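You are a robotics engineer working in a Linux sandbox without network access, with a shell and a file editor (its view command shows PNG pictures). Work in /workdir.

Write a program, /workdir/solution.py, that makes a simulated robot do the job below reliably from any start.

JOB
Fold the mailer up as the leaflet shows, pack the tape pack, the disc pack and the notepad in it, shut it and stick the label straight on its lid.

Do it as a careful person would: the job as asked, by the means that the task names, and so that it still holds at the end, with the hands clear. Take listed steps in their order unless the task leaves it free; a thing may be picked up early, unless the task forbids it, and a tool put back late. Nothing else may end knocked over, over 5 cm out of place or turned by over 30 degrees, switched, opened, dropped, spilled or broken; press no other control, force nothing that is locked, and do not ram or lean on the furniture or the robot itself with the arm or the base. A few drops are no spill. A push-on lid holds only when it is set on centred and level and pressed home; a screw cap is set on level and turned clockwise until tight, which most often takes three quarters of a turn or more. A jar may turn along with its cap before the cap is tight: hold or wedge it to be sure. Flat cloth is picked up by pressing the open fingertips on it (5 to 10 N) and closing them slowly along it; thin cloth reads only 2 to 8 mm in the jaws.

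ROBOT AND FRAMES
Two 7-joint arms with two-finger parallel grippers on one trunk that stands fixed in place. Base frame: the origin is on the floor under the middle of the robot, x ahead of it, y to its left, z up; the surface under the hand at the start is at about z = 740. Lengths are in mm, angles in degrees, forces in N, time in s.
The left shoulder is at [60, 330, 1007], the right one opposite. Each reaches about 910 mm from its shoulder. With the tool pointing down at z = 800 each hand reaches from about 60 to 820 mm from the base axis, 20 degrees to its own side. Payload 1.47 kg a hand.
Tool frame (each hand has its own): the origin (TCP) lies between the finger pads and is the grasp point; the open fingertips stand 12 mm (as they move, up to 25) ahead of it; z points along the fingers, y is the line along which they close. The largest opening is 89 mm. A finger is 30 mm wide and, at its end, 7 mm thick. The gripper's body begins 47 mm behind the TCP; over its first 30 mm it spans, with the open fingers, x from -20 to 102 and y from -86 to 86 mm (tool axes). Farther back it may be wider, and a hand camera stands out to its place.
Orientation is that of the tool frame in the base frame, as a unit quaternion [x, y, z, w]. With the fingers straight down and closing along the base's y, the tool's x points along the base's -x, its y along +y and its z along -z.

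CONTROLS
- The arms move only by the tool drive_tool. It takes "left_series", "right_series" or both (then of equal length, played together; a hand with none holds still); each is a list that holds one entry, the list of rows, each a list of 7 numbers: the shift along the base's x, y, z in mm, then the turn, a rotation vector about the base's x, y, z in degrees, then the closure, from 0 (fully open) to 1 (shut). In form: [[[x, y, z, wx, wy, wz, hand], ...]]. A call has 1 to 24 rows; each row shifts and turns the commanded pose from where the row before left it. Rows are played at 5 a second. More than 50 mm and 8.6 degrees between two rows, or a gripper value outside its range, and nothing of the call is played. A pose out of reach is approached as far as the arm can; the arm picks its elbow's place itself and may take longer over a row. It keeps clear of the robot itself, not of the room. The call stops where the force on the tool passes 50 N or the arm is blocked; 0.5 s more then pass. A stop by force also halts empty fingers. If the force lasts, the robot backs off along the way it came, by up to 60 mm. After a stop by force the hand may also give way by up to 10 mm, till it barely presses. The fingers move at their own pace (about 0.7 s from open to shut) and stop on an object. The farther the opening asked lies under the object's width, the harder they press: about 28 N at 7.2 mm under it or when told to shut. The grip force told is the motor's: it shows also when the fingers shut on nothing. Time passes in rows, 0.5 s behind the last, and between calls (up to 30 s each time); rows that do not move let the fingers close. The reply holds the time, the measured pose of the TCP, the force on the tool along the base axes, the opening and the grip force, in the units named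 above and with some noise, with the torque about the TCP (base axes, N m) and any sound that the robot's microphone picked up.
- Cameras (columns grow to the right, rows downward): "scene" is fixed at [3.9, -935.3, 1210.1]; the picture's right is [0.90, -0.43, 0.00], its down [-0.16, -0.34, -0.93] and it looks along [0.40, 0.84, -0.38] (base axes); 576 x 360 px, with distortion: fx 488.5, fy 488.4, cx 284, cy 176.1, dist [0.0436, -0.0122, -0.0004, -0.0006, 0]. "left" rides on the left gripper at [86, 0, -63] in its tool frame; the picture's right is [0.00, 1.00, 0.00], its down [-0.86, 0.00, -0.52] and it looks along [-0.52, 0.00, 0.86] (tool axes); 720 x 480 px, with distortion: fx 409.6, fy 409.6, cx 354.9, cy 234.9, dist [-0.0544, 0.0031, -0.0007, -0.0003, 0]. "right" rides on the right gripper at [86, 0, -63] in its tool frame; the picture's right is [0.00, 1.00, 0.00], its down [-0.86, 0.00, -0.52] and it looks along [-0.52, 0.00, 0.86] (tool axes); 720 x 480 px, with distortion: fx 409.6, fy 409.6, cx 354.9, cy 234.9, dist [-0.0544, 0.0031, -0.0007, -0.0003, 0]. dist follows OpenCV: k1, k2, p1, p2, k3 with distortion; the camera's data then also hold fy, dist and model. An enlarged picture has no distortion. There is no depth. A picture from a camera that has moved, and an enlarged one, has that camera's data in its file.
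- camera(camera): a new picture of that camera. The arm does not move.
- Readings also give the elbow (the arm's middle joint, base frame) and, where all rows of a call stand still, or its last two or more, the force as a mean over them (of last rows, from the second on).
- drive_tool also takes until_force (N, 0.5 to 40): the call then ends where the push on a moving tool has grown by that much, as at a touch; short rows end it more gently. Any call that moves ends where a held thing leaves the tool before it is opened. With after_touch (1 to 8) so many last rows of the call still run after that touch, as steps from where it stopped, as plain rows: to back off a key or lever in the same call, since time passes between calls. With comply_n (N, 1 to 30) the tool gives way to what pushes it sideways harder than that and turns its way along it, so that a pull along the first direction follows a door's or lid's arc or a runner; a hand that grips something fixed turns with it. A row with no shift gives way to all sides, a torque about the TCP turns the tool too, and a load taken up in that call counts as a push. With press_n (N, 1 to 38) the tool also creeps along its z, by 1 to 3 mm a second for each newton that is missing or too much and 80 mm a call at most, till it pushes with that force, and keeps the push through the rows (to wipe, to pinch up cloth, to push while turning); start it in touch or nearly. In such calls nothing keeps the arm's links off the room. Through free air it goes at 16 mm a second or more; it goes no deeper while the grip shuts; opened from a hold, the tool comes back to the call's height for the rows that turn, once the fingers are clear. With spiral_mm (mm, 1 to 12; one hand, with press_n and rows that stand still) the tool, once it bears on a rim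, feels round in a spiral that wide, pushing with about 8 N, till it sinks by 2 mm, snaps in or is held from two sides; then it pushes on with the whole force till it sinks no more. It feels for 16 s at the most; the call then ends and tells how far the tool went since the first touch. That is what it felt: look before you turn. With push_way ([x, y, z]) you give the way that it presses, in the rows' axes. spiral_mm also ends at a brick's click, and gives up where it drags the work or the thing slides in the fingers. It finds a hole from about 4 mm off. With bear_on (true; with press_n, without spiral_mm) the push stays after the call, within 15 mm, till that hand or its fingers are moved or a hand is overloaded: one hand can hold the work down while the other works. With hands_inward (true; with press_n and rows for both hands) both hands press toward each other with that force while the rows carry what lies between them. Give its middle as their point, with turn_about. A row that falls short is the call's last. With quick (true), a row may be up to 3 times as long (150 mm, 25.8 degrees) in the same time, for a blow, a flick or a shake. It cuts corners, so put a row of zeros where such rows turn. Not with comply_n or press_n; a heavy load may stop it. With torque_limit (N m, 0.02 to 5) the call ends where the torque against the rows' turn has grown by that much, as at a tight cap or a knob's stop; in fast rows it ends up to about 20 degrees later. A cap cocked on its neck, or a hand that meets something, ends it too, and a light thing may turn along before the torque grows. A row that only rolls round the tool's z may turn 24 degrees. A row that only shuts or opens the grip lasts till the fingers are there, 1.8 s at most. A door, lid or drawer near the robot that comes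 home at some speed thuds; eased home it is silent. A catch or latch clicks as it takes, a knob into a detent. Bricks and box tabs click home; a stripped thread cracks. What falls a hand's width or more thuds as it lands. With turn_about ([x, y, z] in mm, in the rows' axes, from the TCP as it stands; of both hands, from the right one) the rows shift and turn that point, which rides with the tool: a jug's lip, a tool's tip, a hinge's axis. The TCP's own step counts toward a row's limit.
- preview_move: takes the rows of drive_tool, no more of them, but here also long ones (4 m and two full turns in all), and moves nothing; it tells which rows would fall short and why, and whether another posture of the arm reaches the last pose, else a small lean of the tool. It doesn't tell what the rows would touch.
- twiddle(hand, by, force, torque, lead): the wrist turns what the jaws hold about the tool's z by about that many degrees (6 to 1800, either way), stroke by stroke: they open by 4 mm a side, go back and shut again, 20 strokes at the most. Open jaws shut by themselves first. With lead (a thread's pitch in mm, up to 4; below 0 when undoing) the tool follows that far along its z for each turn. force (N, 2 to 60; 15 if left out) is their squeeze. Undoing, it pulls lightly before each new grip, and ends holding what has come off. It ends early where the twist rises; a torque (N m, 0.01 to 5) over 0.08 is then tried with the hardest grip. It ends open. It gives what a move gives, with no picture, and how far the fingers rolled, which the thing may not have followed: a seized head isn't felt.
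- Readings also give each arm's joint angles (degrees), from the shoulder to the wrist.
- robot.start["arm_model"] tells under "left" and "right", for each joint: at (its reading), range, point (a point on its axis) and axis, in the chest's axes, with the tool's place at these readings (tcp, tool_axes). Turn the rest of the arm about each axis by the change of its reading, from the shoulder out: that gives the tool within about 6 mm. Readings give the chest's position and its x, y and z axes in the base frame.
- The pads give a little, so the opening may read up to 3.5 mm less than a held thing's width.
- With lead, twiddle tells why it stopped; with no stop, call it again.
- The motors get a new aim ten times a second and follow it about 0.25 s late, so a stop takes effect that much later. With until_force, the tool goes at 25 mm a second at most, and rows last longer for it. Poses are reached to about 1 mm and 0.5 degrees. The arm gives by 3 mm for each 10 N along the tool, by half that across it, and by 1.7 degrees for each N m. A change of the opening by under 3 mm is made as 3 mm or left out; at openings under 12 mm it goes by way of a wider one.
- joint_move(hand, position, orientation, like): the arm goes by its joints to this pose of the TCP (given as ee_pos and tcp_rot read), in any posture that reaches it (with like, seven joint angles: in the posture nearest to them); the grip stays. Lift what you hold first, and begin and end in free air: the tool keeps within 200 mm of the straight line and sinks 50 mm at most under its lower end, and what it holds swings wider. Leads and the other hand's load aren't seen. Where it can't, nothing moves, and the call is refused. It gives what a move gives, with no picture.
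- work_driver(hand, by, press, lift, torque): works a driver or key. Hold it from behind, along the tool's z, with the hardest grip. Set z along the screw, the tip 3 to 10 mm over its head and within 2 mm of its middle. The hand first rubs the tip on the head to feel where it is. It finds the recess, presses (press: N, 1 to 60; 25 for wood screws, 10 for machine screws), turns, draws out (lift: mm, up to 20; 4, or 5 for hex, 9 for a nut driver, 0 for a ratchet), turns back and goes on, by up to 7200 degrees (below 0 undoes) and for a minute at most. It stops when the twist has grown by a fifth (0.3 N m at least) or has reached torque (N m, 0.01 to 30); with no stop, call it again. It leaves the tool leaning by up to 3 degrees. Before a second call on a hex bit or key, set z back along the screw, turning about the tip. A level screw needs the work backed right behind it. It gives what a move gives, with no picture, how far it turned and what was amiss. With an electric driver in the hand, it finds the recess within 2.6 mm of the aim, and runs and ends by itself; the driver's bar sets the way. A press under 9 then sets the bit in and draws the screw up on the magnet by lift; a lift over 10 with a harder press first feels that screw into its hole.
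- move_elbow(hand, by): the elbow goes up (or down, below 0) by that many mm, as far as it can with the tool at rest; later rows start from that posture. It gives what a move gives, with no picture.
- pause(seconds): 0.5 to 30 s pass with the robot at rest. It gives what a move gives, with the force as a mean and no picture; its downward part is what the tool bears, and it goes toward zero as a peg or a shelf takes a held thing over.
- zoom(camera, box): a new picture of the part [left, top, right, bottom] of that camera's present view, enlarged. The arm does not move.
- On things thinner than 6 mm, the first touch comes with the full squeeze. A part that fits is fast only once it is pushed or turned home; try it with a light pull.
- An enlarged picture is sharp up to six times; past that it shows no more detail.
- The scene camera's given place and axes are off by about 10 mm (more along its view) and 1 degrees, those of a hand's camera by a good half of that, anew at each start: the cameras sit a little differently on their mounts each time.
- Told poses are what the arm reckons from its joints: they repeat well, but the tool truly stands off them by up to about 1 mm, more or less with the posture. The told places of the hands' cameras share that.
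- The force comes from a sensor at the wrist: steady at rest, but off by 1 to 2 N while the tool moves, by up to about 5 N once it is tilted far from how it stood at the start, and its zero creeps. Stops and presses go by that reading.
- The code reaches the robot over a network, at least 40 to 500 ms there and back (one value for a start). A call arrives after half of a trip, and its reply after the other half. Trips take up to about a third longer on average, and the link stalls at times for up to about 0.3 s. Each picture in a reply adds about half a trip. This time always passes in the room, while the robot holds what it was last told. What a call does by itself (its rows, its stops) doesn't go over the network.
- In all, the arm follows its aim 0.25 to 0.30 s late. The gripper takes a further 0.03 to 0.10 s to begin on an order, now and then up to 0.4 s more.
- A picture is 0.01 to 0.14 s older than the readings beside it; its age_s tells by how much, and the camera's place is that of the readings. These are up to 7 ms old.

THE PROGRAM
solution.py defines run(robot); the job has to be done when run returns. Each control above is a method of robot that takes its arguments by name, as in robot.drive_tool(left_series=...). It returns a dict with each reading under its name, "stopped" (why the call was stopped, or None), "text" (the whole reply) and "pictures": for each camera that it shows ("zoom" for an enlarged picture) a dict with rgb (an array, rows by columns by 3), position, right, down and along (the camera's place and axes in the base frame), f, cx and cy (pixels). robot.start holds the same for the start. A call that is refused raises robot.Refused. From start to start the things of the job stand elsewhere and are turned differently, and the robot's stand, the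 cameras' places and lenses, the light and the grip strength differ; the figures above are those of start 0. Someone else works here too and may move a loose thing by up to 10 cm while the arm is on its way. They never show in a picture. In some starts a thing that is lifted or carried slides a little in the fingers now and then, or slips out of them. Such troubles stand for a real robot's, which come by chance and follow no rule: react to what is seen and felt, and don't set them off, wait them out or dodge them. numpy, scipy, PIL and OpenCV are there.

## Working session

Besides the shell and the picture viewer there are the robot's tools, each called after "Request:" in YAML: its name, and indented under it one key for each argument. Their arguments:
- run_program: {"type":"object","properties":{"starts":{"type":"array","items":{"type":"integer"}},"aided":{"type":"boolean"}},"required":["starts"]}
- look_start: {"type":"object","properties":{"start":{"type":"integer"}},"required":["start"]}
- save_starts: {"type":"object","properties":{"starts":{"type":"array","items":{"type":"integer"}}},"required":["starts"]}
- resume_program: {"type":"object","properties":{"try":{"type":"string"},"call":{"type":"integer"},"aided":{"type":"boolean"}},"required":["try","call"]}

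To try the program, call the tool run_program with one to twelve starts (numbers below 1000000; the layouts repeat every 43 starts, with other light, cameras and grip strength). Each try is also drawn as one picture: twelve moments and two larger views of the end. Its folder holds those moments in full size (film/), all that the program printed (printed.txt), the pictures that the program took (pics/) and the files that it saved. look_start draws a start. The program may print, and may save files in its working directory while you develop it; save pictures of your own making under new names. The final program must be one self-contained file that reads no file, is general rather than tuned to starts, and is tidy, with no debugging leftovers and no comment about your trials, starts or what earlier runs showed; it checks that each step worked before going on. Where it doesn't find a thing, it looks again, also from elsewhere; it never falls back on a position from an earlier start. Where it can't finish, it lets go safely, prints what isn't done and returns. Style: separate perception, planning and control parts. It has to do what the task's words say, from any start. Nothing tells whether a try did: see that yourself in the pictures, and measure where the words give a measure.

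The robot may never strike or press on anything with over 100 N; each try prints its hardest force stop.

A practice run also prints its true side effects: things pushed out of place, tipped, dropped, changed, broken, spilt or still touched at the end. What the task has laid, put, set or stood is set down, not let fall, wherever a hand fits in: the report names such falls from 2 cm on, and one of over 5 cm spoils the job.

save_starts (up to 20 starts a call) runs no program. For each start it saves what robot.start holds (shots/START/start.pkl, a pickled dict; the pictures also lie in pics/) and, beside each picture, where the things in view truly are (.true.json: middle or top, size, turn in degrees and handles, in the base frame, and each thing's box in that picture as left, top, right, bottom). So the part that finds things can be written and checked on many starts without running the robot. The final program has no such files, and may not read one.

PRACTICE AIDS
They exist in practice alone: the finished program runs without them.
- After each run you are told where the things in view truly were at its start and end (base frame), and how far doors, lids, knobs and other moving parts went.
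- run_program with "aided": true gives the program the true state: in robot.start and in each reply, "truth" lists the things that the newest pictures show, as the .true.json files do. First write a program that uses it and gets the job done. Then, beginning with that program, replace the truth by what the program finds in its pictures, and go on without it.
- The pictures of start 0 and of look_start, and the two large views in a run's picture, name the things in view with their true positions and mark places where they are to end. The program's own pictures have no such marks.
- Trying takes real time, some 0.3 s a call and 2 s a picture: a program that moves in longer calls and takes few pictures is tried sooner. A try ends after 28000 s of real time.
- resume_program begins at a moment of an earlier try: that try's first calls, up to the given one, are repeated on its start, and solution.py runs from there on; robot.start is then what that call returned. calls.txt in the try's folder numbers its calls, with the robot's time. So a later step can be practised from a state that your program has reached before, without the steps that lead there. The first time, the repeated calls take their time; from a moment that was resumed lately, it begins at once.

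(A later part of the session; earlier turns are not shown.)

Request:
run_program:
  starts: [199,181,183,197,200,204,206,210,213,214,172,201]
  aided: true

```text
start 199: the program ran to its end; ended at 897 s after 467 calls; force stops 0; side effects: none; picture: runs/092_start199/film.png
truly, at the start (base frame, mm): mailer middle [374.0, -43.0, 741.0], turned -83.0 degrees; mailer inside top [378.0, -43.0, 743.0], turned -83.0 degrees; disc pack middle [405.0, 340.0, 756.0], turned -93.0 degrees; notepad middle [505.0, 341.0, 756.0], turned -84.0 degrees; label middle [342.0, -416.0, 815.0], turned -77.0 degrees; mailer right back ear middle [485.0, -158.0, 741.0], turned to 0.0 degrees (shut 90.0, open 0.0); goods board middle [405.0, 340.0, 744.0], turned -89.0 degrees; mailer right outer wall middle [390.0, -182.0, 741.0], turned to 0.0 degrees (shut 90.0, open 0.0); mailer back wall middle [471.0, -31.0, 741.0], turned to -0.0 degrees (shut 90.0, open 0.0); mailer right wall top middle [395.0, -222.0, 741.0], turned to 0.0 degrees (shut 90.0, open 0.0); mailer right lid wing middle [581.0, -138.0, 741.0], turned to 0.0 degrees (shut 90.0, open 0.0); mailer right inner wall middle [400.0, -261.0, 741.0], turned to 0.0 degrees (shut 90.0, open 0.0); mailer left inner wall middle [347.0, 174.0, 741.0], turned to 0.0 degrees (shut 90.0, open 0.0); mailer lid middle [567.0, -20.0, 741.0], turned to -0.0 degrees (shut 90.0, open 0.0); mailer right front ear middle [293.0, -181.0, 741.0], turned to -0.0 degrees (shut 90.0, open 0.0); mailer left back ear middle [454.0, 95.0, 741.0], turned to 0.0 degrees (shut 90.0, open 0.0)
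truly, at the end (base frame, mm): label middle [467.0, -90.0, 814.0], turned -90.0 degrees; goods board middle [405.0, 340.0, 744.0], turned -89.0 degrees; cream t-shirt middle [556.0, 598.0, 775.0], its own corners (two of the hem, then the upper outer ends) [[524.0, 587.0, 753.0], [550.0, 580.0, 746.0], [614.0, 512.0, 746.0], [529.0, 698.0, 747.0]], the middle of its top edge [600.0, 615.0, 747.0], 21% lying open; plywood tub middle [555.0, 600.0, 780.0], turned -90.0 degrees; label feeder middle [378.0, -407.0, 777.0], turned -77.0 degrees
truly, parts that move: mailer right back ear turns from 90 (shut) to 0 (open) degrees: 0 at the start, -6.6 to 147.7 on the way, 89.6 at the end; mailer right outer wall turns from 90 (shut) to 0 (open) degrees: 0 at the start, 0 to 90.3 on the way, 89.6 at the end; mailer back wall turns from 90 (shut) to 0 (open) degrees: -0 at the start, -0 to 144.6 on the way, 90.7 at the end; mailer right wall top turns from 90 (shut) to 0 (open) degrees: 0 at the start, 0 to 98 on the way, 90.4 at the end; mailer right lid wing turns from 90 (shut) to 0 (open) degrees: 0 at the start, -0.4 to 156.3 on the way, 92.2 at the end; mailer right inner wall turns from 90 (shut) to 0 (open) degrees: 0 at the start, 0 to 108.9 on the way, 89 at the end; mailer left inner wall turns from 90 (shut) to 0 (open) degrees: 0 at the start, 0 to 109.1 on the way, 90.2 at the end; mailer lid turns from 90 (shut) to 0 (open) degrees: -0 at the start, -2 to 91.5 on the way, 91.5 at the end
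DONE 10

start 181: the program ran to its end; ended at 948 s after 426 calls; force stops 0; side effects: none; picture: runs/092_start181/film.png
truly, at the start (base frame, mm): mailer middle [345.0, -68.0, 741.0], turned -99.0 degrees; tape pack middle [286.0, 337.0, 756.0], turned -88.0 degrees; mailer inside top [349.0, -68.0, 743.0], turned -99.0 degrees; disc pack middle [386.0, 336.0, 756.0], turned -95.0 degrees; notepad middle [486.0, 334.0, 756.0], turned -86.0 degrees; label middle [335.0, -440.0, 815.0], turned -64.0 degrees; mailer back wall middle [442.0, -83.0, 741.0], turned to -0.0 degrees (shut 90.0, open 0.0); goods board middle [386.0, 336.0, 744.0], turned -91.0 degrees; mailer lid middle [537.0, -98.0, 741.0], turned to -0.0 degrees (shut 90.0, open 0.0); mailer right back ear middle [420.0, -209.0, 741.0], turned to 0.0 degrees (shut 90.0, open 0.0); mailer right lid wing middle [518.0, -216.0, 741.0], turned to 0.0 degrees (shut 90.0, open 0.0); mailer left back ear middle [461.0, 43.0, 741.0], turned to 0.0 degrees (shut 90.0, open 0.0); mailer left lid wing middle [556.0, 19.0, 741.0], turned to 0.0 degrees (shut 90.0, open 0.0); mailer right outer wall middle [323.0, -206.0, 741.0], turned to 0.0 degrees (shut 90.0, open 0.0); mailer tuck flap middle [629.0, -113.0, 741.0], turned to -0.0 degrees (shut 90.0, open 0.0); mailer left inner wall middle [380.0, 149.0, 741.0], turned to 0.0 degrees (shut 90.0, open 0.0)
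truly, at the end (base frame, mm): label middle [470.0, -89.0, 814.0], turned -90.0 degrees; goods board middle [386.0, 336.0, 744.0], turned -91.0 degrees; cream t-shirt middle [556.0, 598.0, 775.0], its own corners (two of the hem, then the upper outer ends) [[524.0, 587.0, 753.0], [550.0, 580.0, 746.0], [614.0, 512.0, 746.0], [529.0, 698.0, 747.0]], the middle of its top edge [600.0, 615.0, 747.0], 21% lying open; plywood tub middle [555.0, 600.0, 780.0], turned -90.0 degrees; label feeder middle [368.0, -424.0, 777.0], turned -64.0 degrees
truly, parts that move: mailer back wall turns from 90 (shut) to 0 (open) degrees: -0 at the start, -0 to 144.7 on the way, 90.7 at the end; mailer lid turns from 90 (shut) to 0 (open) degrees: -0 at the start, -2.3 to 91.5 on the way, 91.5 at the end; mailer right back ear turns from 90 (shut) to 0 (open) degrees: 0 at the start, -6.9 to 148.8 on the way, 89.6 at the end; mailer right lid wing turns from 90 (shut) to 0 (open) degrees: 0 at the start, -0.8 to 153.7 on the way, 90 at the end; mailer left back ear turns from 90 (shut) to 0 (open) degrees: 0 at the start, -19.2 to 148.5 on the way, 89.6 at the end; mailer left lid wing turns from 90 (shut) to 0 (open) degrees: 0 at the start, -0.9 to 156 on the way, 92 at the end; mailer right outer wall turns from 90 (shut) to 0 (open) degrees: 0 at the start, 0 to 90.3 on the way, 89.6 at the end; mailer tuck flap turns from 90 (shut) to 0 (open) degrees: -0 at the start, -0 to 107.2 on the way, 88.1 at the end
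DONE 10

start 183: the program ran to its end; ended at 1052 s after 453 calls; force stops 0; side effects: none; picture: runs/092_start183/film.png
truly, at the start (base frame, mm): mailer middle [356.0, -39.0, 741.0], turned -116.0 degrees; tape pack middle [291.0, 335.0, 756.0], turned -84.0 degrees; mailer inside top [360.0, -41.0, 743.0], turned -116.0 degrees; disc pack middle [391.0, 339.0, 756.0], turned -91.0 degrees; notepad middle [491.0, 344.0, 756.0], turned -82.0 degrees; label middle [258.0, -399.0, 815.0], turned -98.0 degrees; mailer left inner wall middle [453.0, 158.0, 741.0], turned to 0.0 degrees (shut 90.0, open 0.0); mailer back wall middle [444.0, -82.0, 741.0], turned to -0.0 degrees (shut 90.0, open 0.0); goods board middle [391.0, 339.0, 744.0], turned -87.0 degrees; mailer left wall top middle [436.0, 122.0, 741.0], turned to 0.0 degrees (shut 90.0, open 0.0); mailer left front ear middle [326.0, 118.0, 741.0], turned to -0.0 degrees (shut 90.0, open 0.0); mailer left outer wall middle [418.0, 87.0, 741.0], turned to 0.0 degrees (shut 90.0, open 0.0); mailer front wall middle [269.0, 4.0, 741.0], turned to 0.0 degrees (shut 90.0, open 0.0); mailer right back ear middle [387.0, -196.0, 741.0], turned to 0.0 degrees (shut 90.0, open 0.0); mailer right outer wall middle [295.0, -165.0, 741.0], turned to 0.0 degrees (shut 90.0, open 0.0); mailer left back ear middle [499.0, 33.0, 741.0], turned to 0.0 degrees (shut 90.0, open 0.0)
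truly, at the end (base frame, mm): label middle [474.0, -89.0, 814.0], turned -90.0 degrees; goods board middle [391.0, 339.0, 744.0], turned -87.0 degrees; cream t-shirt middle [556.0, 599.0, 775.0], its own corners (two of the hem, then the upper outer ends) [[524.0, 587.0, 753.0], [549.0, 581.0, 746.0], [614.0, 513.0, 746.0], [528.0, 699.0, 747.0]], the middle of its top edge [599.0, 616.0, 747.0], 21% lying open; plywood tub middle [555.0, 600.0, 780.0], turned -90.0 degrees; label feeder middle [295.0, -405.0, 777.0], turned -98.0 degrees
truly, parts that move: mailer left inner wall turns from 90 (shut) to 0 (open) degrees: 0 at the start, 0 to 109.4 on the way, 89.3 at the end; mailer back wall turns from 90 (shut) to 0 (open) degrees: -0 at the start, -0 to 145 on the way, 90.7 at the end; mailer left wall top turns from 90 (shut) to 0 (open) degrees: 0 at the start, 0 to 96.6 on the way, 90.2 at the end; mailer left front ear turns from 90 (shut) to 0 (open) degrees: -0 at the start, -33.5 to 142.4 on the way, 89.5 at the end; mailer left outer wall turns from 90 (shut) to 0 (open) degrees: 0 at the start, 0 to 90.3 on the way, 89.6 at the end; mailer front wall turns from 90 (shut) to 0 (open) degrees: 0 at the start, 0 to 149.7 on the way, 89.4 at the end; mailer right back ear turns from 90 (shut) to 0 (open) degrees: 0 at the start, -7.6 to 148.5 on the way, 89.6 at the end; mailer right outer wall turns from 90 (shut) to 0 (open) degrees: 0 at the start, 0 to 90.3 on the way, 89.6 at the end
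DONE 10

start 197: the program ran to its end; ended at 873 s after 407 calls; force stops 0; side effects: none; picture: runs/092_start197/film.png
truly, at the start (base frame, mm): mailer middle [398.0, -43.0, 741.0], turned -107.0 degrees; tape pack middle [320.0, 330.0, 756.0], turned -85.0 degrees; mailer inside top [402.0, -44.0, 743.0], turned -107.0 degrees; disc pack middle [420.0, 333.0, 756.0], turned -92.0 degrees; notepad middle [520.0, 336.0, 756.0], turned -83.0 degrees; label middle [369.0, -386.0, 815.0], turned -102.0 degrees; mailer right back ear middle [454.0, -193.0, 741.0], turned to 0.0 degrees (shut 90.0, open 0.0); mailer back wall middle [492.0, -72.0, 741.0], turned to -0.0 degrees (shut 90.0, open 0.0); mailer right outer wall middle [357.0, -177.0, 741.0], turned to 0.0 degrees (shut 90.0, open 0.0); mailer right wall top middle [346.0, -215.0, 741.0], turned to 0.0 degrees (shut 90.0, open 0.0); mailer right lid wing middle [550.0, -214.0, 741.0], turned to 0.0 degrees (shut 90.0, open 0.0); mailer lid middle [584.0, -100.0, 741.0], turned to -0.0 degrees (shut 90.0, open 0.0); mailer right inner wall middle [335.0, -253.0, 741.0], turned to 0.0 degrees (shut 90.0, open 0.0); mailer front wall middle [305.0, -15.0, 741.0], turned to 0.0 degrees (shut 90.0, open 0.0); mailer left back ear middle [528.0, 51.0, 741.0], turned to 0.0 degrees (shut 90.0, open 0.0); label feeder middle [405.0, -393.0, 777.0], turned -102.0 degrees
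truly, at the end (base frame, mm): label middle [468.0, -93.0, 814.0], turned -90.0 degrees; goods board middle [420.0, 333.0, 744.0], turned -88.0 degrees; cream t-shirt middle [556.0, 599.0, 775.0], its own corners (two of the hem, then the upper outer ends) [[524.0, 587.0, 753.0], [549.0, 581.0, 746.0], [614.0, 513.0, 746.0], [528.0, 699.0, 747.0]], the middle of its top edge [599.0, 616.0, 747.0], 21% lying open; plywood tub middle [555.0, 600.0, 780.0], turned -90.0 degrees; label feeder middle [405.0, -393.0, 777.0], turned -102.0 degrees
truly, parts that move: mailer right back ear turns from 90 (shut) to 0 (open) degrees: 0 at the start, -7.9 to 148.8 on the way, 89.6 at the end; mailer back wall turns from 90 (shut) to 0 (open) degrees: -0 at the start, -0 to 145.3 on the way, 90.7 at the end; mailer right outer wall turns from 90 (shut) to 0 (open) degrees: 0 at the start, 0 to 90.3 on the way, 89.6 at the end; mailer right wall top turns from 90 (shut) to 0 (open) degrees: 0 at the start, 0 to 97.3 on the way, 90.7 at the end; mailer right lid wing turns from 90 (shut) to 0 (open) degrees: 0 at the start, -0.4 to 156.7 on the way, 92.4 at the end; mailer lid turns from 90 (shut) to 0 (open) degrees: -0 at the start, -2.2 to 91.5 on the way, 91.5 at the end; mailer right inner wall turns from 90 (shut) to 0 (open) degrees: 0 at the start, 0 to 108.1 on the way, 88.8 at the end; mailer front wall turns from 90 (shut) to 0 (open) degrees: 0 at the start, 0 to 149.5 on the way, 89.3 at the end
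DONE 10

start 200: the program ran to its end; ended at 882 s after 408 calls; force stops 0; side effects: none; picture: runs/092_start200/film.png
truly, at the start (base frame, mm): mailer middle [394.0, -74.0, 741.0], turned -119.0 degrees; tape pack middle [323.0, 288.0, 756.0], turned -87.0 degrees; mailer inside top [398.0, -76.0, 743.0], turned -119.0 degrees; disc pack middle [423.0, 289.0, 756.0], turned -94.0 degrees; notepad middle [523.0, 289.0, 756.0], turned -85.0 degrees; label middle [345.0, -400.0, 815.0], turned -110.0 degrees; goods board middle [423.0, 289.0, 744.0], turned -90.0 degrees; mailer left inner wall middle [500.0, 117.0, 741.0], turned to 0.0 degrees (shut 90.0, open 0.0); mailer left wall top middle [481.0, 83.0, 741.0], turned to 0.0 degrees (shut 90.0, open 0.0); mailer left front ear middle [371.0, 84.0, 741.0], turned to -0.0 degrees (shut 90.0, open 0.0); mailer front wall middle [309.0, -27.0, 741.0], turned to 0.0 degrees (shut 90.0, open 0.0); mailer back wall middle [480.0, -122.0, 741.0], turned to -0.0 degrees (shut 90.0, open 0.0); mailer right outer wall middle [327.0, -197.0, 741.0], turned to 0.0 degrees (shut 90.0, open 0.0); mailer left outer wall middle [462.0, 48.0, 741.0], turned to 0.0 degrees (shut 90.0, open 0.0); mailer right front ear middle [248.0, -140.0, 741.0], turned to -0.0 degrees (shut 90.0, open 0.0); mailer right back ear middle [417.0, -233.0, 741.0], turned to 0.0 degrees (shut 90.0, open 0.0)
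truly, at the end (base frame, mm): label middle [472.0, -93.0, 814.0], turned -91.0 degrees; goods board middle [423.0, 289.0, 744.0], turned -90.0 degrees; cream t-shirt middle [606.0, 548.0, 775.0], its own corners (two of the hem, then the upper outer ends) [[574.0, 537.0, 753.0], [600.0, 530.0, 746.0], [664.0, 462.0, 746.0], [579.0, 648.0, 747.0]], the middle of its top edge [650.0, 565.0, 747.0], 21% lying open; plywood tub middle [605.0, 550.0, 780.0], turned -90.0 degrees; label feeder middle [380.0, -412.0, 777.0], turned -110.0 degrees
truly, parts that move: mailer left inner wall turns from 90 (shut) to 0 (open) degrees: 0 at the start, 0 to 109 on the way, 90.9 at the end; mailer left wall top turns from 90 (shut) to 0 (open) degrees: 0 at the start, 0 to 98.1 on the way, 88.5 at the end; mailer left front ear turns from 90 (shut) to 0 (open) degrees: -0 at the start, -38 to 143.7 on the way, 89.5 at the end; mailer front wall turns from 90 (shut) to 0 (open) degrees: 0 at the start, 0 to 150.7 on the way, 89.4 at the end; mailer back wall turns from 90 (shut) to 0 (open) degrees: -0 at the start, -0 to 144.4 on the way, 90.7 at the end; mailer right outer wall turns from 90 (shut) to 0 (open) degrees: 0 at the start, 0 to 90 on the way, 89.6 at the end; mailer left outer wall turns from 90 (shut) to 0 (open) degrees: 0 at the start, 0 to 90.3 on the way, 89.6 at the end; mailer right front ear turns from 90 (shut) to 0 (open) degrees: -0 at the start, -38 to 147.6 on the way, 89.5 at the end
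DONE 10

start 204: the program ran to its end; ended at 856 s after 408 calls; force stops 0; side effects: none; picture: runs/092_start204/film.png
truly, at the start (base frame, mm): mailer middle [436.0, -67.0, 741.0], turned -66.0 degrees; tape pack middle [345.0, 339.0, 756.0], turned -87.0 degrees; mailer inside top [439.0, -66.0, 743.0], turned -66.0 degrees; disc pack middle [445.0, 340.0, 756.0], turned -94.0 degrees; notepad middle [545.0, 340.0, 756.0], turned -85.0 degrees; label middle [331.0, -408.0, 815.0], turned -58.0 degrees; mailer right outer wall middle [493.0, -195.0, 741.0], turned to 0.0 degrees (shut 90.0, open 0.0); mailer front wall middle [346.0, -107.0, 741.0], turned to 0.0 degrees (shut 90.0, open 0.0); mailer back wall middle [525.0, -27.0, 741.0], turned to -0.0 degrees (shut 90.0, open 0.0); goods board middle [445.0, 340.0, 744.0], turned -90.0 degrees; mailer right front ear middle [400.0, -223.0, 741.0], turned to -0.0 degrees (shut 90.0, open 0.0); mailer right back ear middle [576.0, -144.0, 741.0], turned to 0.0 degrees (shut 90.0, open 0.0); mailer right wall top middle [509.0, -232.0, 741.0], turned to 0.0 degrees (shut 90.0, open 0.0); mailer left inner wall middle [346.0, 133.0, 741.0], turned to 0.0 degrees (shut 90.0, open 0.0); mailer left wall top middle [362.0, 97.0, 741.0], turned to 0.0 degrees (shut 90.0, open 0.0); mailer right inner wall middle [525.0, -267.0, 741.0], turned to 0.0 degrees (shut 90.0, open 0.0)
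truly, at the end (base frame, mm): label middle [474.0, -85.0, 814.0], turned -90.0 degrees; goods board middle [445.0, 340.0, 744.0], turned -90.0 degrees; cream t-shirt middle [606.0, 598.0, 775.0], its own corners (two of the hem, then the upper outer ends) [[574.0, 587.0, 753.0], [600.0, 580.0, 746.0], [664.0, 512.0, 746.0], [579.0, 698.0, 747.0]], the middle of its top edge [650.0, 615.0, 747.0], 21% lying open; plywood tub middle [605.0, 600.0, 780.0], turned -90.0 degrees; label feeder middle [362.0, -388.0, 777.0], turned -58.0 degrees
truly, parts that move: mailer right outer wall turns from 90 (shut) to 0 (open) degrees: 0 at the start, 0 to 90.3 on the way, 89.6 at the end; mailer front wall turns from 90 (shut) to 0 (open) degrees: 0 at the start, 0 to 148.5 on the way, 89.4 at the end; mailer back wall turns from 90 (shut) to 0 (open) degrees: -0 at the start, -0 to 143.9 on the way, 90.7 at the end; mailer right front ear turns from 90 (shut) to 0 (open) degrees: -0 at the start, -28.2 to 143.1 on the way, 89.5 at the end; mailer right back ear turns from 90 (shut) to 0 (open) degrees: 0 at the start, -5.2 to 147.1 on the way, 89.6 at the end; mailer right wall top turns from 90 (shut) to 0 (open) degrees: 0 at the start, 0 to 97.9 on the way, 90.1 at the end; mailer left inner wall turns from 90 (shut) to 0 (open) degrees: 0 at the start, 0 to 109.3 on the way, 89.6 at the end; mailer left wall top turns from 90 (shut) to 0 (open) degrees: 0 at the start, 0 to 98.2 on the way, 89.9 at the end
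DONE 10

start 206: the program ran to its end; ended at 845 s after 408 calls; force stops 0; side effects: none; picture: runs/092_start206/film.png
truly, at the start (base frame, mm): mailer middle [400.0, -21.0, 741.0], turned -79.0 degrees; tape pack middle [312.0, 345.0, 756.0], turned -92.0 degrees; mailer inside top [404.0, -20.0, 743.0], turned -79.0 degrees; disc pack middle [412.0, 336.0, 756.0], turned -99.0 degrees; notepad middle [511.0, 327.0, 756.0], turned -90.0 degrees; label middle [294.0, -399.0, 815.0], turned -93.0 degrees; goods board middle [412.0, 336.0, 744.0], turned -95.0 degrees; mailer left inner wall middle [358.0, 194.0, 741.0], turned to 0.0 degrees (shut 90.0, open 0.0); mailer left wall top middle [365.0, 155.0, 741.0], turned to 0.0 degrees (shut 90.0, open 0.0); mailer left back ear middle [470.0, 123.0, 741.0], turned to 0.0 degrees (shut 90.0, open 0.0); mailer left outer wall middle [373.0, 116.0, 741.0], turned to 0.0 degrees (shut 90.0, open 0.0); mailer left lid wing middle [568.0, 134.0, 741.0], turned to 0.0 degrees (shut 90.0, open 0.0); mailer right front ear middle [330.0, -165.0, 741.0], turned to -0.0 degrees (shut 90.0, open 0.0); mailer right outer wall middle [427.0, -158.0, 741.0], turned to 0.0 degrees (shut 90.0, open 0.0); mailer right wall top middle [435.0, -198.0, 741.0], turned to 0.0 degrees (shut 90.0, open 0.0); mailer front wall middle [304.0, -40.0, 741.0], turned to 0.0 degrees (shut 90.0, open 0.0)
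truly, at the end (base frame, mm): label middle [468.0, -90.0, 814.0], turned -90.0 degrees; goods board middle [412.0, 336.0, 744.0], turned -95.0 degrees; cream t-shirt middle [606.0, 599.0, 775.0], its own corners (two of the hem, then the upper outer ends) [[574.0, 587.0, 753.0], [599.0, 581.0, 746.0], [664.0, 513.0, 746.0], [578.0, 699.0, 747.0]], the middle of its top edge [649.0, 616.0, 747.0], 21% lying open; plywood tub middle [605.0, 600.0, 780.0], turned -90.0 degrees; label feeder middle [331.0, -401.0, 777.0], turned -93.0 degrees
truly, parts that move: mailer left inner wall turns from 90 (shut) to 0 (open) degrees: 0 at the start, 0 to 109.1 on the way, 89.7 at the end; mailer left wall top turns from 90 (shut) to 0 (open) degrees: 0 at the start, 0 to 98.3 on the way, 89.7 at the end; mailer left back ear turns from 90 (shut) to 0 (open) degrees: 0 at the start, -18.6 to 148.9 on the way, 89.6 at the end; mailer left outer wall turns from 90 (shut) to 0 (open) degrees: 0 at the start, 0 to 90.3 on the way, 89.6 at the end; mailer left lid wing turns from 90 (shut) to 0 (open) degrees: 0 at the start, -1.4 to 157 on the way, 92.4 at the end; mailer right front ear turns from 90 (shut) to 0 (open) degrees: -0 at the start, -35.1 to 142.6 on the way, 89.5 at the end; mailer right outer wall turns from 90 (shut) to 0 (open) degrees: 0 at the start, -0.3 to 90.3 on the way, 89.6 at the end; mailer right wall top turns from 90 (shut) to 0 (open) degrees: 0 at the start, 0 to 98.2 on the way, 91.4 at the end
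DONE 10

start 210: the program ran to its end; ended at 842 s after 411 calls; force stops 0; side effects: none; picture: runs/092_start210/film.png
truly, at the start (base frame, mm): mailer middle [388.0, -76.0, 741.0], turned -58.0 degrees; tape pack middle [285.0, 280.0, 756.0], turned -86.0 degrees; mailer inside top [392.0, -74.0, 743.0], turned -58.0 degrees; disc pack middle [385.0, 281.0, 756.0], turned -93.0 degrees; notepad middle [485.0, 283.0, 756.0], turned -84.0 degrees; label middle [279.0, -464.0, 815.0], turned -125.0 degrees; mailer right outer wall middle [462.0, -195.0, 741.0], turned to 0.0 degrees (shut 90.0, open 0.0); mailer right wall top middle [483.0, -229.0, 741.0], turned to 0.0 degrees (shut 90.0, open 0.0); mailer right front ear middle [373.0, -235.0, 741.0], turned to -0.0 degrees (shut 90.0, open 0.0); mailer right back ear middle [538.0, -133.0, 741.0], turned to 0.0 degrees (shut 90.0, open 0.0); mailer right inner wall middle [504.0, -262.0, 741.0], turned to 0.0 degrees (shut 90.0, open 0.0); mailer front wall middle [305.0, -127.0, 741.0], turned to 0.0 degrees (shut 90.0, open 0.0); mailer back wall middle [472.0, -24.0, 741.0], turned to -0.0 degrees (shut 90.0, open 0.0); mailer left lid wing middle [491.0, 128.0, 741.0], turned to 0.0 degrees (shut 90.0, open 0.0); goods board middle [385.0, 281.0, 744.0], turned -89.0 degrees; mailer left back ear middle [403.0, 83.0, 741.0], turned to 0.0 degrees (shut 90.0, open 0.0)
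truly, at the end (base frame, mm): label middle [473.0, -90.0, 814.0], turned -90.0 degrees; cream t-shirt middle [556.0, 549.0, 775.0], its own corners (two of the hem, then the upper outer ends) [[524.0, 537.0, 753.0], [549.0, 531.0, 746.0], [614.0, 463.0, 746.0], [528.0, 649.0, 747.0]], the middle of its top edge [599.0, 566.0, 747.0], 21% lying open; plywood tub middle [555.0, 550.0, 780.0], turned -90.0 degrees; goods board middle [385.0, 281.0, 744.0], turned -89.0 degrees; label feeder middle [309.0, -485.0, 777.0], turned -125.0 degrees
truly, parts that move: mailer right outer wall turns from 90 (shut) to 0 (open) degrees: 0 at the start, 0 to 90.3 on the way, 89.6 at the end; mailer right wall top turns from 90 (shut) to 0 (open) degrees: 0 at the start, 0 to 97.8 on the way, 91.1 at the end; mailer right front ear turns from 90 (shut) to 0 (open) degrees: -0 at the start, -35.4 to 143.6 on the way, 89.5 at the end; mailer right back ear turns from 90 (shut) to 0 (open) degrees: 0 at the start, -7.1 to 146.9 on the way, 89.6 at the end; mailer right inner wall turns from 90 (shut) to 0 (open) degrees: 0 at the start, 0 to 108.4 on the way, 88.3 at the end; mailer front wall turns from 90 (shut) to 0 (open) degrees: 0 at the start, 0 to 150.1 on the way, 89.3 at the end; mailer back wall turns from 90 (shut) to 0 (open) degrees: -0 at the start, -0 to 144.9 on the way, 90.7 at the end; mailer left lid wing turns from 90 (shut) to 0 (open) degrees: 0 at the start, -1.2 to 156.3 on the way, 92.2 at the end
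DONE 10

start 213: the program ran to its end; ended at 819 s after 413 calls; force stops 0; side effects: none; picture: runs/092_start213/film.png
truly, at the start (base frame, mm): mailer middle [407.0, -55.0, 741.0], turned -88.0 degrees; tape pack middle [329.0, 344.0, 756.0], turned -93.0 degrees; mailer inside top [411.0, -55.0, 743.0], turned -88.0 degrees; disc pack middle [429.0, 333.0, 756.0], turned -100.0 degrees; notepad middle [528.0, 323.0, 756.0], turned -91.0 degrees; label middle [370.0, -405.0, 815.0], turned -102.0 degrees; mailer back wall middle [506.0, -52.0, 741.0], turned to -0.0 degrees (shut 90.0, open 0.0); mailer right back ear middle [509.0, -179.0, 741.0], turned to 0.0 degrees (shut 90.0, open 0.0); mailer lid middle [602.0, -48.0, 741.0], turned to -0.0 degrees (shut 90.0, open 0.0); mailer left inner wall middle [399.0, 164.0, 741.0], turned to 0.0 degrees (shut 90.0, open 0.0); mailer right lid wing middle [606.0, -167.0, 741.0], turned to 0.0 degrees (shut 90.0, open 0.0); mailer right outer wall middle [413.0, -195.0, 741.0], turned to 0.0 degrees (shut 90.0, open 0.0); goods board middle [429.0, 333.0, 744.0], turned -96.0 degrees; mailer left wall top middle [401.0, 124.0, 741.0], turned to 0.0 degrees (shut 90.0, open 0.0); mailer left back ear middle [499.0, 76.0, 741.0], turned to 0.0 degrees (shut 90.0, open 0.0); mailer right wall top middle [414.0, -235.0, 741.0], turned to 0.0 degrees (shut 90.0, open 0.0)
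truly, at the end (base frame, mm): label middle [467.0, -90.0, 814.0], turned -89.0 degrees; goods board middle [429.0, 333.0, 744.0], turned -96.0 degrees; cream t-shirt middle [556.0, 599.0, 775.0], its own corners (two of the hem, then the upper outer ends) [[524.0, 587.0, 753.0], [549.0, 581.0, 746.0], [614.0, 513.0, 746.0], [528.0, 699.0, 747.0]], the middle of its top edge [599.0, 616.0, 747.0], 21% lying open; plywood tub middle [555.0, 600.0, 780.0], turned -90.0 degrees; label feeder middle [406.0, -412.0, 777.0], turned -102.0 degrees
truly, parts that move: mailer back wall turns from 90 (shut) to 0 (open) degrees: -0 at the start, -0 to 144.7 on the way, 90.7 at the end; mailer right back ear turns from 90 (shut) to 0 (open) degrees: 0 at the start, -6.7 to 146.8 on the way, 89.6 at the end; mailer lid turns from 90 (shut) to 0 (open) degrees: -0 at the start, -2.1 to 91.5 on the way, 91.5 at the end; mailer left inner wall turns from 90 (shut) to 0 (open) degrees: 0 at the start, 0 to 110 on the way, 89.6 at the end; mailer right lid wing turns from 90 (shut) to 0 (open) degrees: 0 at the start, -1.3 to 156.7 on the way, 92.5 at the end; mailer right outer wall turns from 90 (shut) to 0 (open) degrees: 0 at the start, 0 to 90.3 on the way, 89.6 at the end; mailer left wall top turns from 90 (shut) to 0 (open) degrees: 0 at the start, 0 to 98.1 on the way, 89.9 at the end; mailer left back ear turns from 90 (shut) to 0 (open) degrees: 0 at the start, -19.2 to 150.7 on the way, 89.6 at the end
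DONE 10

start 214: the program ran to its end; ended at 839 s after 407 calls; force stops 0; side effects: none; picture: runs/092_start214/film.png
truly, at the start (base frame, mm): mailer middle [408.0, -129.0, 741.0], turned -102.0 degrees; tape pack middle [339.0, 237.0, 756.0], turned -85.0 degrees; mailer inside top [412.0, -130.0, 743.0], turned -102.0 degrees; disc pack middle [439.0, 240.0, 756.0], turned -92.0 degrees; notepad middle [539.0, 243.0, 756.0], turned -83.0 degrees; label middle [420.0, -492.0, 815.0], turned -96.0 degrees; goods board middle [439.0, 240.0, 744.0], turned -88.0 degrees; mailer left inner wall middle [452.0, 86.0, 741.0], turned to 0.0 degrees (shut 90.0, open 0.0); mailer left wall top middle [444.0, 47.0, 741.0], turned to 0.0 degrees (shut 90.0, open 0.0); mailer back wall middle [504.0, -149.0, 741.0], turned to -0.0 degrees (shut 90.0, open 0.0); mailer left outer wall middle [436.0, 8.0, 741.0], turned to 0.0 degrees (shut 90.0, open 0.0); mailer left front ear middle [339.0, 15.0, 741.0], turned to -0.0 degrees (shut 90.0, open 0.0); mailer right outer wall middle [380.0, -266.0, 741.0], turned to 0.0 degrees (shut 90.0, open 0.0); mailer right back ear middle [477.0, -273.0, 741.0], turned to 0.0 degrees (shut 90.0, open 0.0); mailer front wall middle [312.0, -109.0, 741.0], turned to 0.0 degrees (shut 90.0, open 0.0); mailer right wall top middle [372.0, -305.0, 741.0], turned to 0.0 degrees (shut 90.0, open 0.0)
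truly, at the end (base frame, mm): label middle [472.0, -93.0, 814.0], turned -90.0 degrees; cream t-shirt middle [606.0, 499.0, 775.0], its own corners (two of the hem, then the upper outer ends) [[574.0, 487.0, 753.0], [600.0, 481.0, 746.0], [664.0, 413.0, 746.0], [578.0, 599.0, 747.0]], the middle of its top edge [649.0, 516.0, 747.0], 21% lying open; plywood tub middle [605.0, 500.0, 780.0], turned -90.0 degrees; goods board middle [439.0, 240.0, 744.0], turned -88.0 degrees; label feeder middle [457.0, -496.0, 777.0], turned -96.0 degrees
truly, parts that move: mailer left inner wall turns from 90 (shut) to 0 (open) degrees: 0 at the start, 0 to 109.1 on the way, 92.1 at the end; mailer left wall top turns from 90 (shut) to 0 (open) degrees: 0 at the start, 0 to 97 on the way, 87.3 at the end; mailer back wall turns from 90 (shut) to 0 (open) degrees: -0 at the start, -0 to 145.4 on the way, 90.7 at the end; mailer left outer wall turns from 90 (shut) to 0 (open) degrees: 0 at the start, 0 to 90 on the way, 89.6 at the end; mailer left front ear turns from 90 (shut) to 0 (open) degrees: -0 at the start, -35.4 to 146 on the way, 89.5 at the end; mailer right outer wall turns from 90 (shut) to 0 (open) degrees: 0 at the start, 0 to 90.2 on the way, 89.6 at the end; mailer right back ear turns from 90 (shut) to 0 (open) degrees: 0 at the start, -7.9 to 148.6 on the way, 89.6 at the end; mailer front wall turns from 90 (shut) to 0 (open) degrees: 0 at the start, 0 to 150.1 on the way, 89.4 at the end
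DONE 10

start 172: the program ran to its end; ended at 804 s after 414 calls; force stops 0; side effects: none; picture: runs/092_start172/film.png
truly, at the start (base frame, mm): mailer middle [384.0, -91.0, 741.0], turned -123.0 degrees; tape pack middle [273.0, 283.0, 756.0], turned -84.0 degrees; mailer inside top [388.0, -93.0, 743.0], turned -123.0 degrees; disc pack middle [373.0, 288.0, 756.0], turned -91.0 degrees; notepad middle [473.0, 294.0, 756.0], turned -82.0 degrees; label middle [271.0, -452.0, 815.0], turned -115.0 degrees; mailer back wall middle [467.0, -144.0, 741.0], turned to -0.0 degrees (shut 90.0, open 0.0); mailer right back ear middle [397.0, -251.0, 741.0], turned to 0.0 degrees (shut 90.0, open 0.0); goods board middle [373.0, 288.0, 744.0], turned -87.0 degrees; mailer lid middle [548.0, -196.0, 741.0], turned to -0.0 degrees (shut 90.0, open 0.0); mailer right outer wall middle [309.0, -209.0, 741.0], turned to 0.0 degrees (shut 90.0, open 0.0); mailer right lid wing middle [484.0, -297.0, 741.0], turned to 0.0 degrees (shut 90.0, open 0.0); mailer left inner wall middle [503.0, 93.0, 741.0], turned to 0.0 degrees (shut 90.0, open 0.0); mailer left back ear middle [535.0, -36.0, 741.0], turned to 0.0 degrees (shut 90.0, open 0.0); mailer front wall middle [302.0, -38.0, 741.0], turned to 0.0 degrees (shut 90.0, open 0.0); mailer left wall top middle [482.0, 60.0, 741.0], turned to 0.0 degrees (shut 90.0, open 0.0)
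truly, at the end (base frame, mm): label middle [468.0, -89.0, 814.0], turned -90.0 degrees; cream t-shirt middle [556.0, 549.0, 775.0], its own corners (two of the hem, then the upper outer ends) [[524.0, 537.0, 753.0], [549.0, 531.0, 746.0], [614.0, 463.0, 746.0], [528.0, 649.0, 747.0]], the middle of its top edge [599.0, 566.0, 747.0], 21% lying open; plywood tub middle [555.0, 550.0, 780.0], turned -90.0 degrees; goods board middle [373.0, 288.0, 744.0], turned -87.0 degrees; label feeder middle [304.0, -468.0, 777.0], turned -115.0 degrees
truly, parts that move: mailer back wall turns from 90 (shut) to 0 (open) degrees: -0 at the start, -0 to 145.2 on the way, 90.7 at the end; mailer right back ear turns from 90 (shut) to 0 (open) degrees: 0 at the start, -7.6 to 144.3 on the way, 89.6 at the end; mailer lid turns from 90 (shut) to 0 (open) degrees: -0 at the start, -2.4 to 91.5 on the way, 91.5 at the end; mailer right outer wall turns from 90 (shut) to 0 (open) degrees: 0 at the start, 0 to 90 on the way, 89.6 at the end; mailer right lid wing turns from 90 (shut) to 0 (open) degrees: 0 at the start, 0 to 157.1 on the way, 92.6 at the end; mailer left inner wall turns from 90 (shut) to 0 (open) degrees: 0 at the start, 0 to 108.8 on the way, 91.5 at the end; mailer left back ear turns from 90 (shut) to 0 (open) degrees: 0 at the start, -20.6 to 148.3 on the way, 89.6 at the end; mailer front wall turns from 90 (shut) to 0 (open) degrees: 0 at the start, 0 to 149.9 on the way, 89.3 at the end
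DONE 10

start 201: the program ran to its end; ended at 919 s after 436 calls; force stops 0; side effects: none; picture: runs/092_start201/film.png
truly, at the start (base frame, mm): mailer middle [351.0, -157.0, 741.0], turned -58.0 degrees; tape pack middle [314.0, 238.0, 756.0], turned -86.0 degrees; mailer inside top [354.0, -155.0, 743.0], turned -58.0 degrees; disc pack middle [414.0, 240.0, 756.0], turned -93.0 degrees; notepad middle [514.0, 243.0, 756.0], turned -84.0 degrees; label middle [305.0, -452.0, 815.0], turned -115.0 degrees; mailer right inner wall middle [467.0, -343.0, 741.0], turned to 0.0 degrees (shut 90.0, open 0.0); mailer right wall top middle [446.0, -309.0, 741.0], turned to 0.0 degrees (shut 90.0, open 0.0); mailer right back ear middle [500.0, -214.0, 741.0], turned to 0.0 degrees (shut 90.0, open 0.0); mailer right outer wall middle [425.0, -275.0, 741.0], turned to 0.0 degrees (shut 90.0, open 0.0); mailer right lid wing middle [579.0, -155.0, 741.0], turned to 0.0 degrees (shut 90.0, open 0.0); mailer left lid wing middle [452.0, 48.0, 741.0], turned to 0.0 degrees (shut 90.0, open 0.0); mailer left back ear middle [365.0, 3.0, 741.0], turned to 0.0 degrees (shut 90.0, open 0.0); label feeder middle [339.0, -468.0, 777.0], turned -115.0 degrees; goods board middle [414.0, 240.0, 744.0], turned -89.0 degrees; mailer left wall top middle [255.0, -4.0, 741.0], turned to 0.0 degrees (shut 90.0, open 0.0)
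truly, at the end (base frame, mm): label middle [470.0, -91.0, 814.0], turned -89.0 degrees; cream t-shirt middle [556.0, 498.0, 775.0], its own corners (two of the hem, then the upper outer ends) [[524.0, 487.0, 753.0], [550.0, 480.0, 746.0], [614.0, 412.0, 746.0], [529.0, 598.0, 747.0]], the middle of its top edge [600.0, 515.0, 747.0], 21% lying open; plywood tub middle [555.0, 500.0, 780.0], turned -90.0 degrees; goods board middle [414.0, 240.0, 744.0], turned -89.0 degrees; label feeder middle [339.0, -468.0, 777.0], turned -115.0 degrees
truly, parts that move: mailer right inner wall turns from 90 (shut) to 0 (open) degrees: 0 at the start, 0 to 106.8 on the way, 88 at the end; mailer right wall top turns from 90 (shut) to 0 (open) degrees: 0 at the start, 0 to 97.2 on the way, 91.4 at the end; mailer right back ear turns from 90 (shut) to 0 (open) degrees: 0 at the start, -8 to 148.7 on the way, 89.6 at the end; mailer right outer wall turns from 90 (shut) to 0 (open) degrees: 0 at the start, 0 to 90.3 on the way, 89.6 at the end; mailer right lid wing turns from 90 (shut) to 0 (open) degrees: 0 at the start, -0.9 to 152.9 on the way, 89.7 at the end; mailer left lid wing turns from 90 (shut) to 0 (open) degrees: 0 at the start, -0.6 to 153.5 on the way, 90.5 at the end; mailer left back ear turns from 90 (shut) to 0 (open) degrees: 0 at the start, -21 to 149.6 on the way, 89.6 at the end; mailer left wall top turns from 90 (shut) to 0 (open) degrees: 0 at the start, 0 to 98.2 on the way, 91 at the end
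DONE 10
```

```bash
cd /workdir; cp -r src v/src_092; python3 dev/rep.py 092 | cut -c1-260; grep -h -E "RETRY|>>" runs/092*/log.txt | sed -E 's/[0-9]+(\.[0-9]+)?/N/g' | sort | uniq -c | sort -rn | cut -c1-200 | head -20
```

```text
start172 ag>=0.73 err<=6.1 36/37 85/85 83/83 80/80 72/72 87/87 72/72 72/72 75/74 72/72 90/90 83/85 84/92 | abel (array([1.3, 0.9]), '-0.5') | ['CK 10 414 t 804.4 box 468,-69 -0']
     27 SPOT take_stock label None
     38 SEE lift_front_w ag 1.00 err [-4.5  1.5] 0.4 moved 3,-2
     40 SEE lift_front_w ag 0.98 err [-5.4  2.8] 0.5 moved 4,-4
     43 SEE lift_front_w ag 0.98 err [-5.5  2.7] 0.4 moved 0,0
     45 SEE lift_front_w ag 1.00 err [-5.7  2.1] 0.3 moved 0,1
     >> 345 stopped in row 3 (right hand): the held thing left the tool; the commanded pose is now the measured one
     L elbow max y (353, 1303, '305take_wall')  (([0., 0.]), '0.5')  droop (([1.6, 0.2]), '1.9') L: R:
start181 ag>=0.81 err<=2.5 36/37 85/85 83/83 80/81 75/74 87/87 75/74 74/73 75/74 72/72 88/90 83/85 86/92 | bel (array([-0.2, -0.7]), '0.5') | ['CK 10 426 t 947.5 box 470,-69 0']
     27 SPOT take_stock tape pack None
     27 SPOT take_stock tape pack None
     27 SPOT take_stock tape pack None
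     27 SPOT take_stock tape pack None
     27 SPOT take_stock tape pack None
     27 SPOT take_stock label None
     46 SEE push_away ag 1.00 err [-0.5  0. ] 0.2 moved 11,-2
     L elbow max y (369, 1300, '34push_away*')  (([-3.,  0.]), '-0.5')  droop (([0.7, 0.6]), '1.6') L:j7=-164@211raise_si R:
start183 ag>=0.83 err<=3.9 36/37 85/85 83/83 81/81 74/74 87/87 74/74 73/74 74/74 72/72 89/90 82/85 84/92 | bel (array([-0.6,  1.8]), '0.5') | ['CK 10 453 t 1051.8 box 470,-66 1']
     27 SPOT take_stock tape pack None
     27 SPOT take_stock tape pack None
     27 SPOT take_stock tape pack None
     27 SPOT take_stock tape pack None
     27 SPOT take_stock tape pack None
     27 SPOT take_stock label None
     75 SEE take_up_back ag 0.83 err [ 2.4 -3.1] -0.3 moved -2,2 back 36/37
     >> 248 stopped in row 4 (left hand): the held thing left the tool; the commanded pose is now the measured one
     >> 298 stopped in row 3 (left hand): the held thing left the tool; the commanded pose is now the measured one
     >> 387 stopped in row 3 (right hand): the held thing left the tool; the commanded pose is now the measured one
     L elbow max y (359, 1302, '347take_wall')  (([-1.5,  0. ]), '0.0')  droop (([-4.8, -0. ]), '1.1') L: R:
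start197 ag>=0.76 err<=1.9 37/38 85/85 83/83 81/81 75/75 87/87 75/75 74/74 74/74 72/72 90/90 83/86 84/92 | bel (array([ 0.9, -0.8]), '0.0') | ['CK 10 407 t 873.2 box 469,-71 -0']
     27 SPOT take_stock label None
     L elbow max y (358, 1293, '102take_front_w*')  (([-1.5,  0. ]), '-0.5')  droop (([0.6, 1.2]), '0.9') L:j7=-170@196raise_si R:
start199 ag>=0.79 err<=2.4 37/37 87/86 82/82 79/79 74/74 87/87 74/74 73/74 73/73 72/72 89/90 82/86 84/92 | bel (array([ 1.4, -0.4]), '0.5') | ['CK 10 467 t 897.4 box 470,-70 -0']
     27 SPOT take_stock label None
     >> 227 stopped in row 5 (left hand): the held thing left the tool; the commanded pose is now the measured one
     >> 256 heard: thud | stopped in row 6 (left hand): the held thing left the tool; the commanded pose is now the measured one
     >> 401 stopped in row 3 (right hand): the held thing left the tool; the commanded pose is now the measured one
     L elbow max y (373, 1294, '245pack_thing')  (([-3.,  0.]), '-0.5')  droop (([0.3, 1.1]), '1.4') L:j7=-168@196raise_si R:
start200 ag>=0.70 err<=4.2 36/37 88/87 82/82 73/74 73/73 87/87 72/73 71/72 72/72 70/71 89/90 83/86 84/92 | bel (array([-0.7, -2.6]), '0.5') | ['CK 10 408 t 882.0 box 469,-72 -0']
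     27 SPOT take_stock label None
     40 SEE lift_front_w ag 1.00 err [-1.3  4. ] 0.1 moved 0,-3
     42 SEE lift_front_w ag 1.00 err [-1.3  3.3] -0.0 moved 0,-2
     >> 342 stopped in row 3 (right hand): the held thing left the tool; the commanded pose is now the measured one
     L elbow max y (351, 1303, '302take_wall')  (([-3., -0.]), '0.0')  droop (([ 1.8, -0.9]), '1.3') L: R:
start201 ag>=0.79 err<=2.3 36/36 84/84 83/83 77/78 75/74 87/87 74/74 73/74 75/75 73/73 89/90 82/86 84/92 | bel (array([-1.7,  0. ]), '0.5') | ['CK 10 436 t 919.2 box 469,-70 1']
     27 SPOT take_stock label None
     46 SEE push_away ag 1.00 err [ 0.7 -1.1] 0.0 moved 34,-2
     >> 261 stopped in row 3 (left hand): the held thing left the tool; the commanded pose is now the measured one
     >> 370 stopped in row 3 (right hand): the held thing left the tool; the commanded pose is now the measured one
     L elbow max y (382, 1286, '72lift_front_w')  (([-3., -0.]), '0.0')  droop (([-1. ,  0.5]), '1.0') L: R:
start204 ag>=0.75 err<=2.9 35/36 85/85 82/82 80/80 74/74 87/87 74/74 74/74 76/76 71/71 89/90 81/85 84/92 | bel (array([-1.8, -1.3]), '0.0') | ['CK 10 408 t 856.3 box 472,-65 0']
     27 SPOT take_stock label None
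     >> 342 stopped in row 3 (right hand): the held thing left the tool; the commanded pose is now the measured one
     L elbow max y (360, 1291, '102take_front_w*')  (([-1.5, -0. ]), '0.0')  droop (([1.6, 0.2]), '1.5') L:j7=-173@196raise_si R:
start206 ag>=0.84 err<=1.7 37/37 87/87 82/83 80/81 76/76 87/87 76/76 75/76 74/74 72/72 89/90 84/88 85/92 | label (array([0.6, 0.1]), '0.0') | ['CK 10 408 t 845.4 box 469,-69 -1']
     27 SPOT take_stock tape pack None
     27 SPOT take_stock tape pack None
     27 SPOT take_stock tape pack None
     27 SPOT take_stock tape pack None
     27 SPOT take_stock label None
     >> 328 stopped in row 11 (right hand): the held thing left the tool; the commanded pose is now the measured one
     >> 342 stopped in row 3 (right hand): the held thing left the tool; the commanded pose is now the measured one
     L elbow max y (352, 1303, '302take_wall')  (([-3., -0.]), '0.0')  droop (([-1., -1.]), '1.0') L: R:
start210 ag>=0.75 err<=2.3 37/38 85/85 82/83 80/81 73/74 87/87 74/74 73/73 74/74 72/72 89/90 83/86 84/92 | bel (array([ 0.8, -0. ]), '0.5') | ['CK 10 411 t 842.4 box 470,-68 0']
     27 SPOT take_stock label None
     >> 342 stopped in row 3 (right hand): the held thing left the tool; the commanded pose is now the measured one
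     L elbow max y (375, 1268, '57lift_front_w')  (([-3., -0.]), '0.0')  droop (([-0.8,  1.1]), '0.8') L: R:
start213 ag>=0.73 err<=2.9 36/37 84/84 83/82 80/80 76/76 87/87 77/76 76/76 75/75 72/72 89/90 82/86 84/92 | abel (array([1.8, 0.4]), '-0.5') | ['CK 10 413 t 818.6 box 469,-70 -0']
     27 SPOT take_stock label None
     >> 347 stopped in row 3 (right hand): the held thing left the tool; the commanded pose is now the measured one
     L elbow max y (356, 1294, '102take_front_w*')  (([-1.5,  1.5]), '-0.5')  droop (([0.3, 2.5]), '1.7') L:j7=-164@201raise_si R:
start214 ag>=0.81 err<=2.2 36/36 84/84 83/83 80/80 72/72 87/87 72/72 72/72 74/74 73/72 89/90 82/86 84/92 | label (array([0.4, 0.6]), '0.0') | ['CK 10 407 t 839.0 box 470,-70 1']
     27 SPOT take_stock label None
     L elbow max y (356, 1302, '302take_wall')  (([-1.5, -0. ]), '0.0')  droop (([-0.4,  1.6]), '1.8') L: R:
     36    >> N left hand out of reach, approached as far as the arm can: row N
     24    >> N heard: click, click
     10    >> N stopped in row N (right hand): the held thing left the tool; the commanded pose is now the measured one
      4    >> N stopped in row N (left hand): the held thing left the tool; the commanded pose is now the measured one
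      1    >> N heard: thud | stopped in row N (left hand): the held thing left the tool; the commanded pose is now the measured one
```

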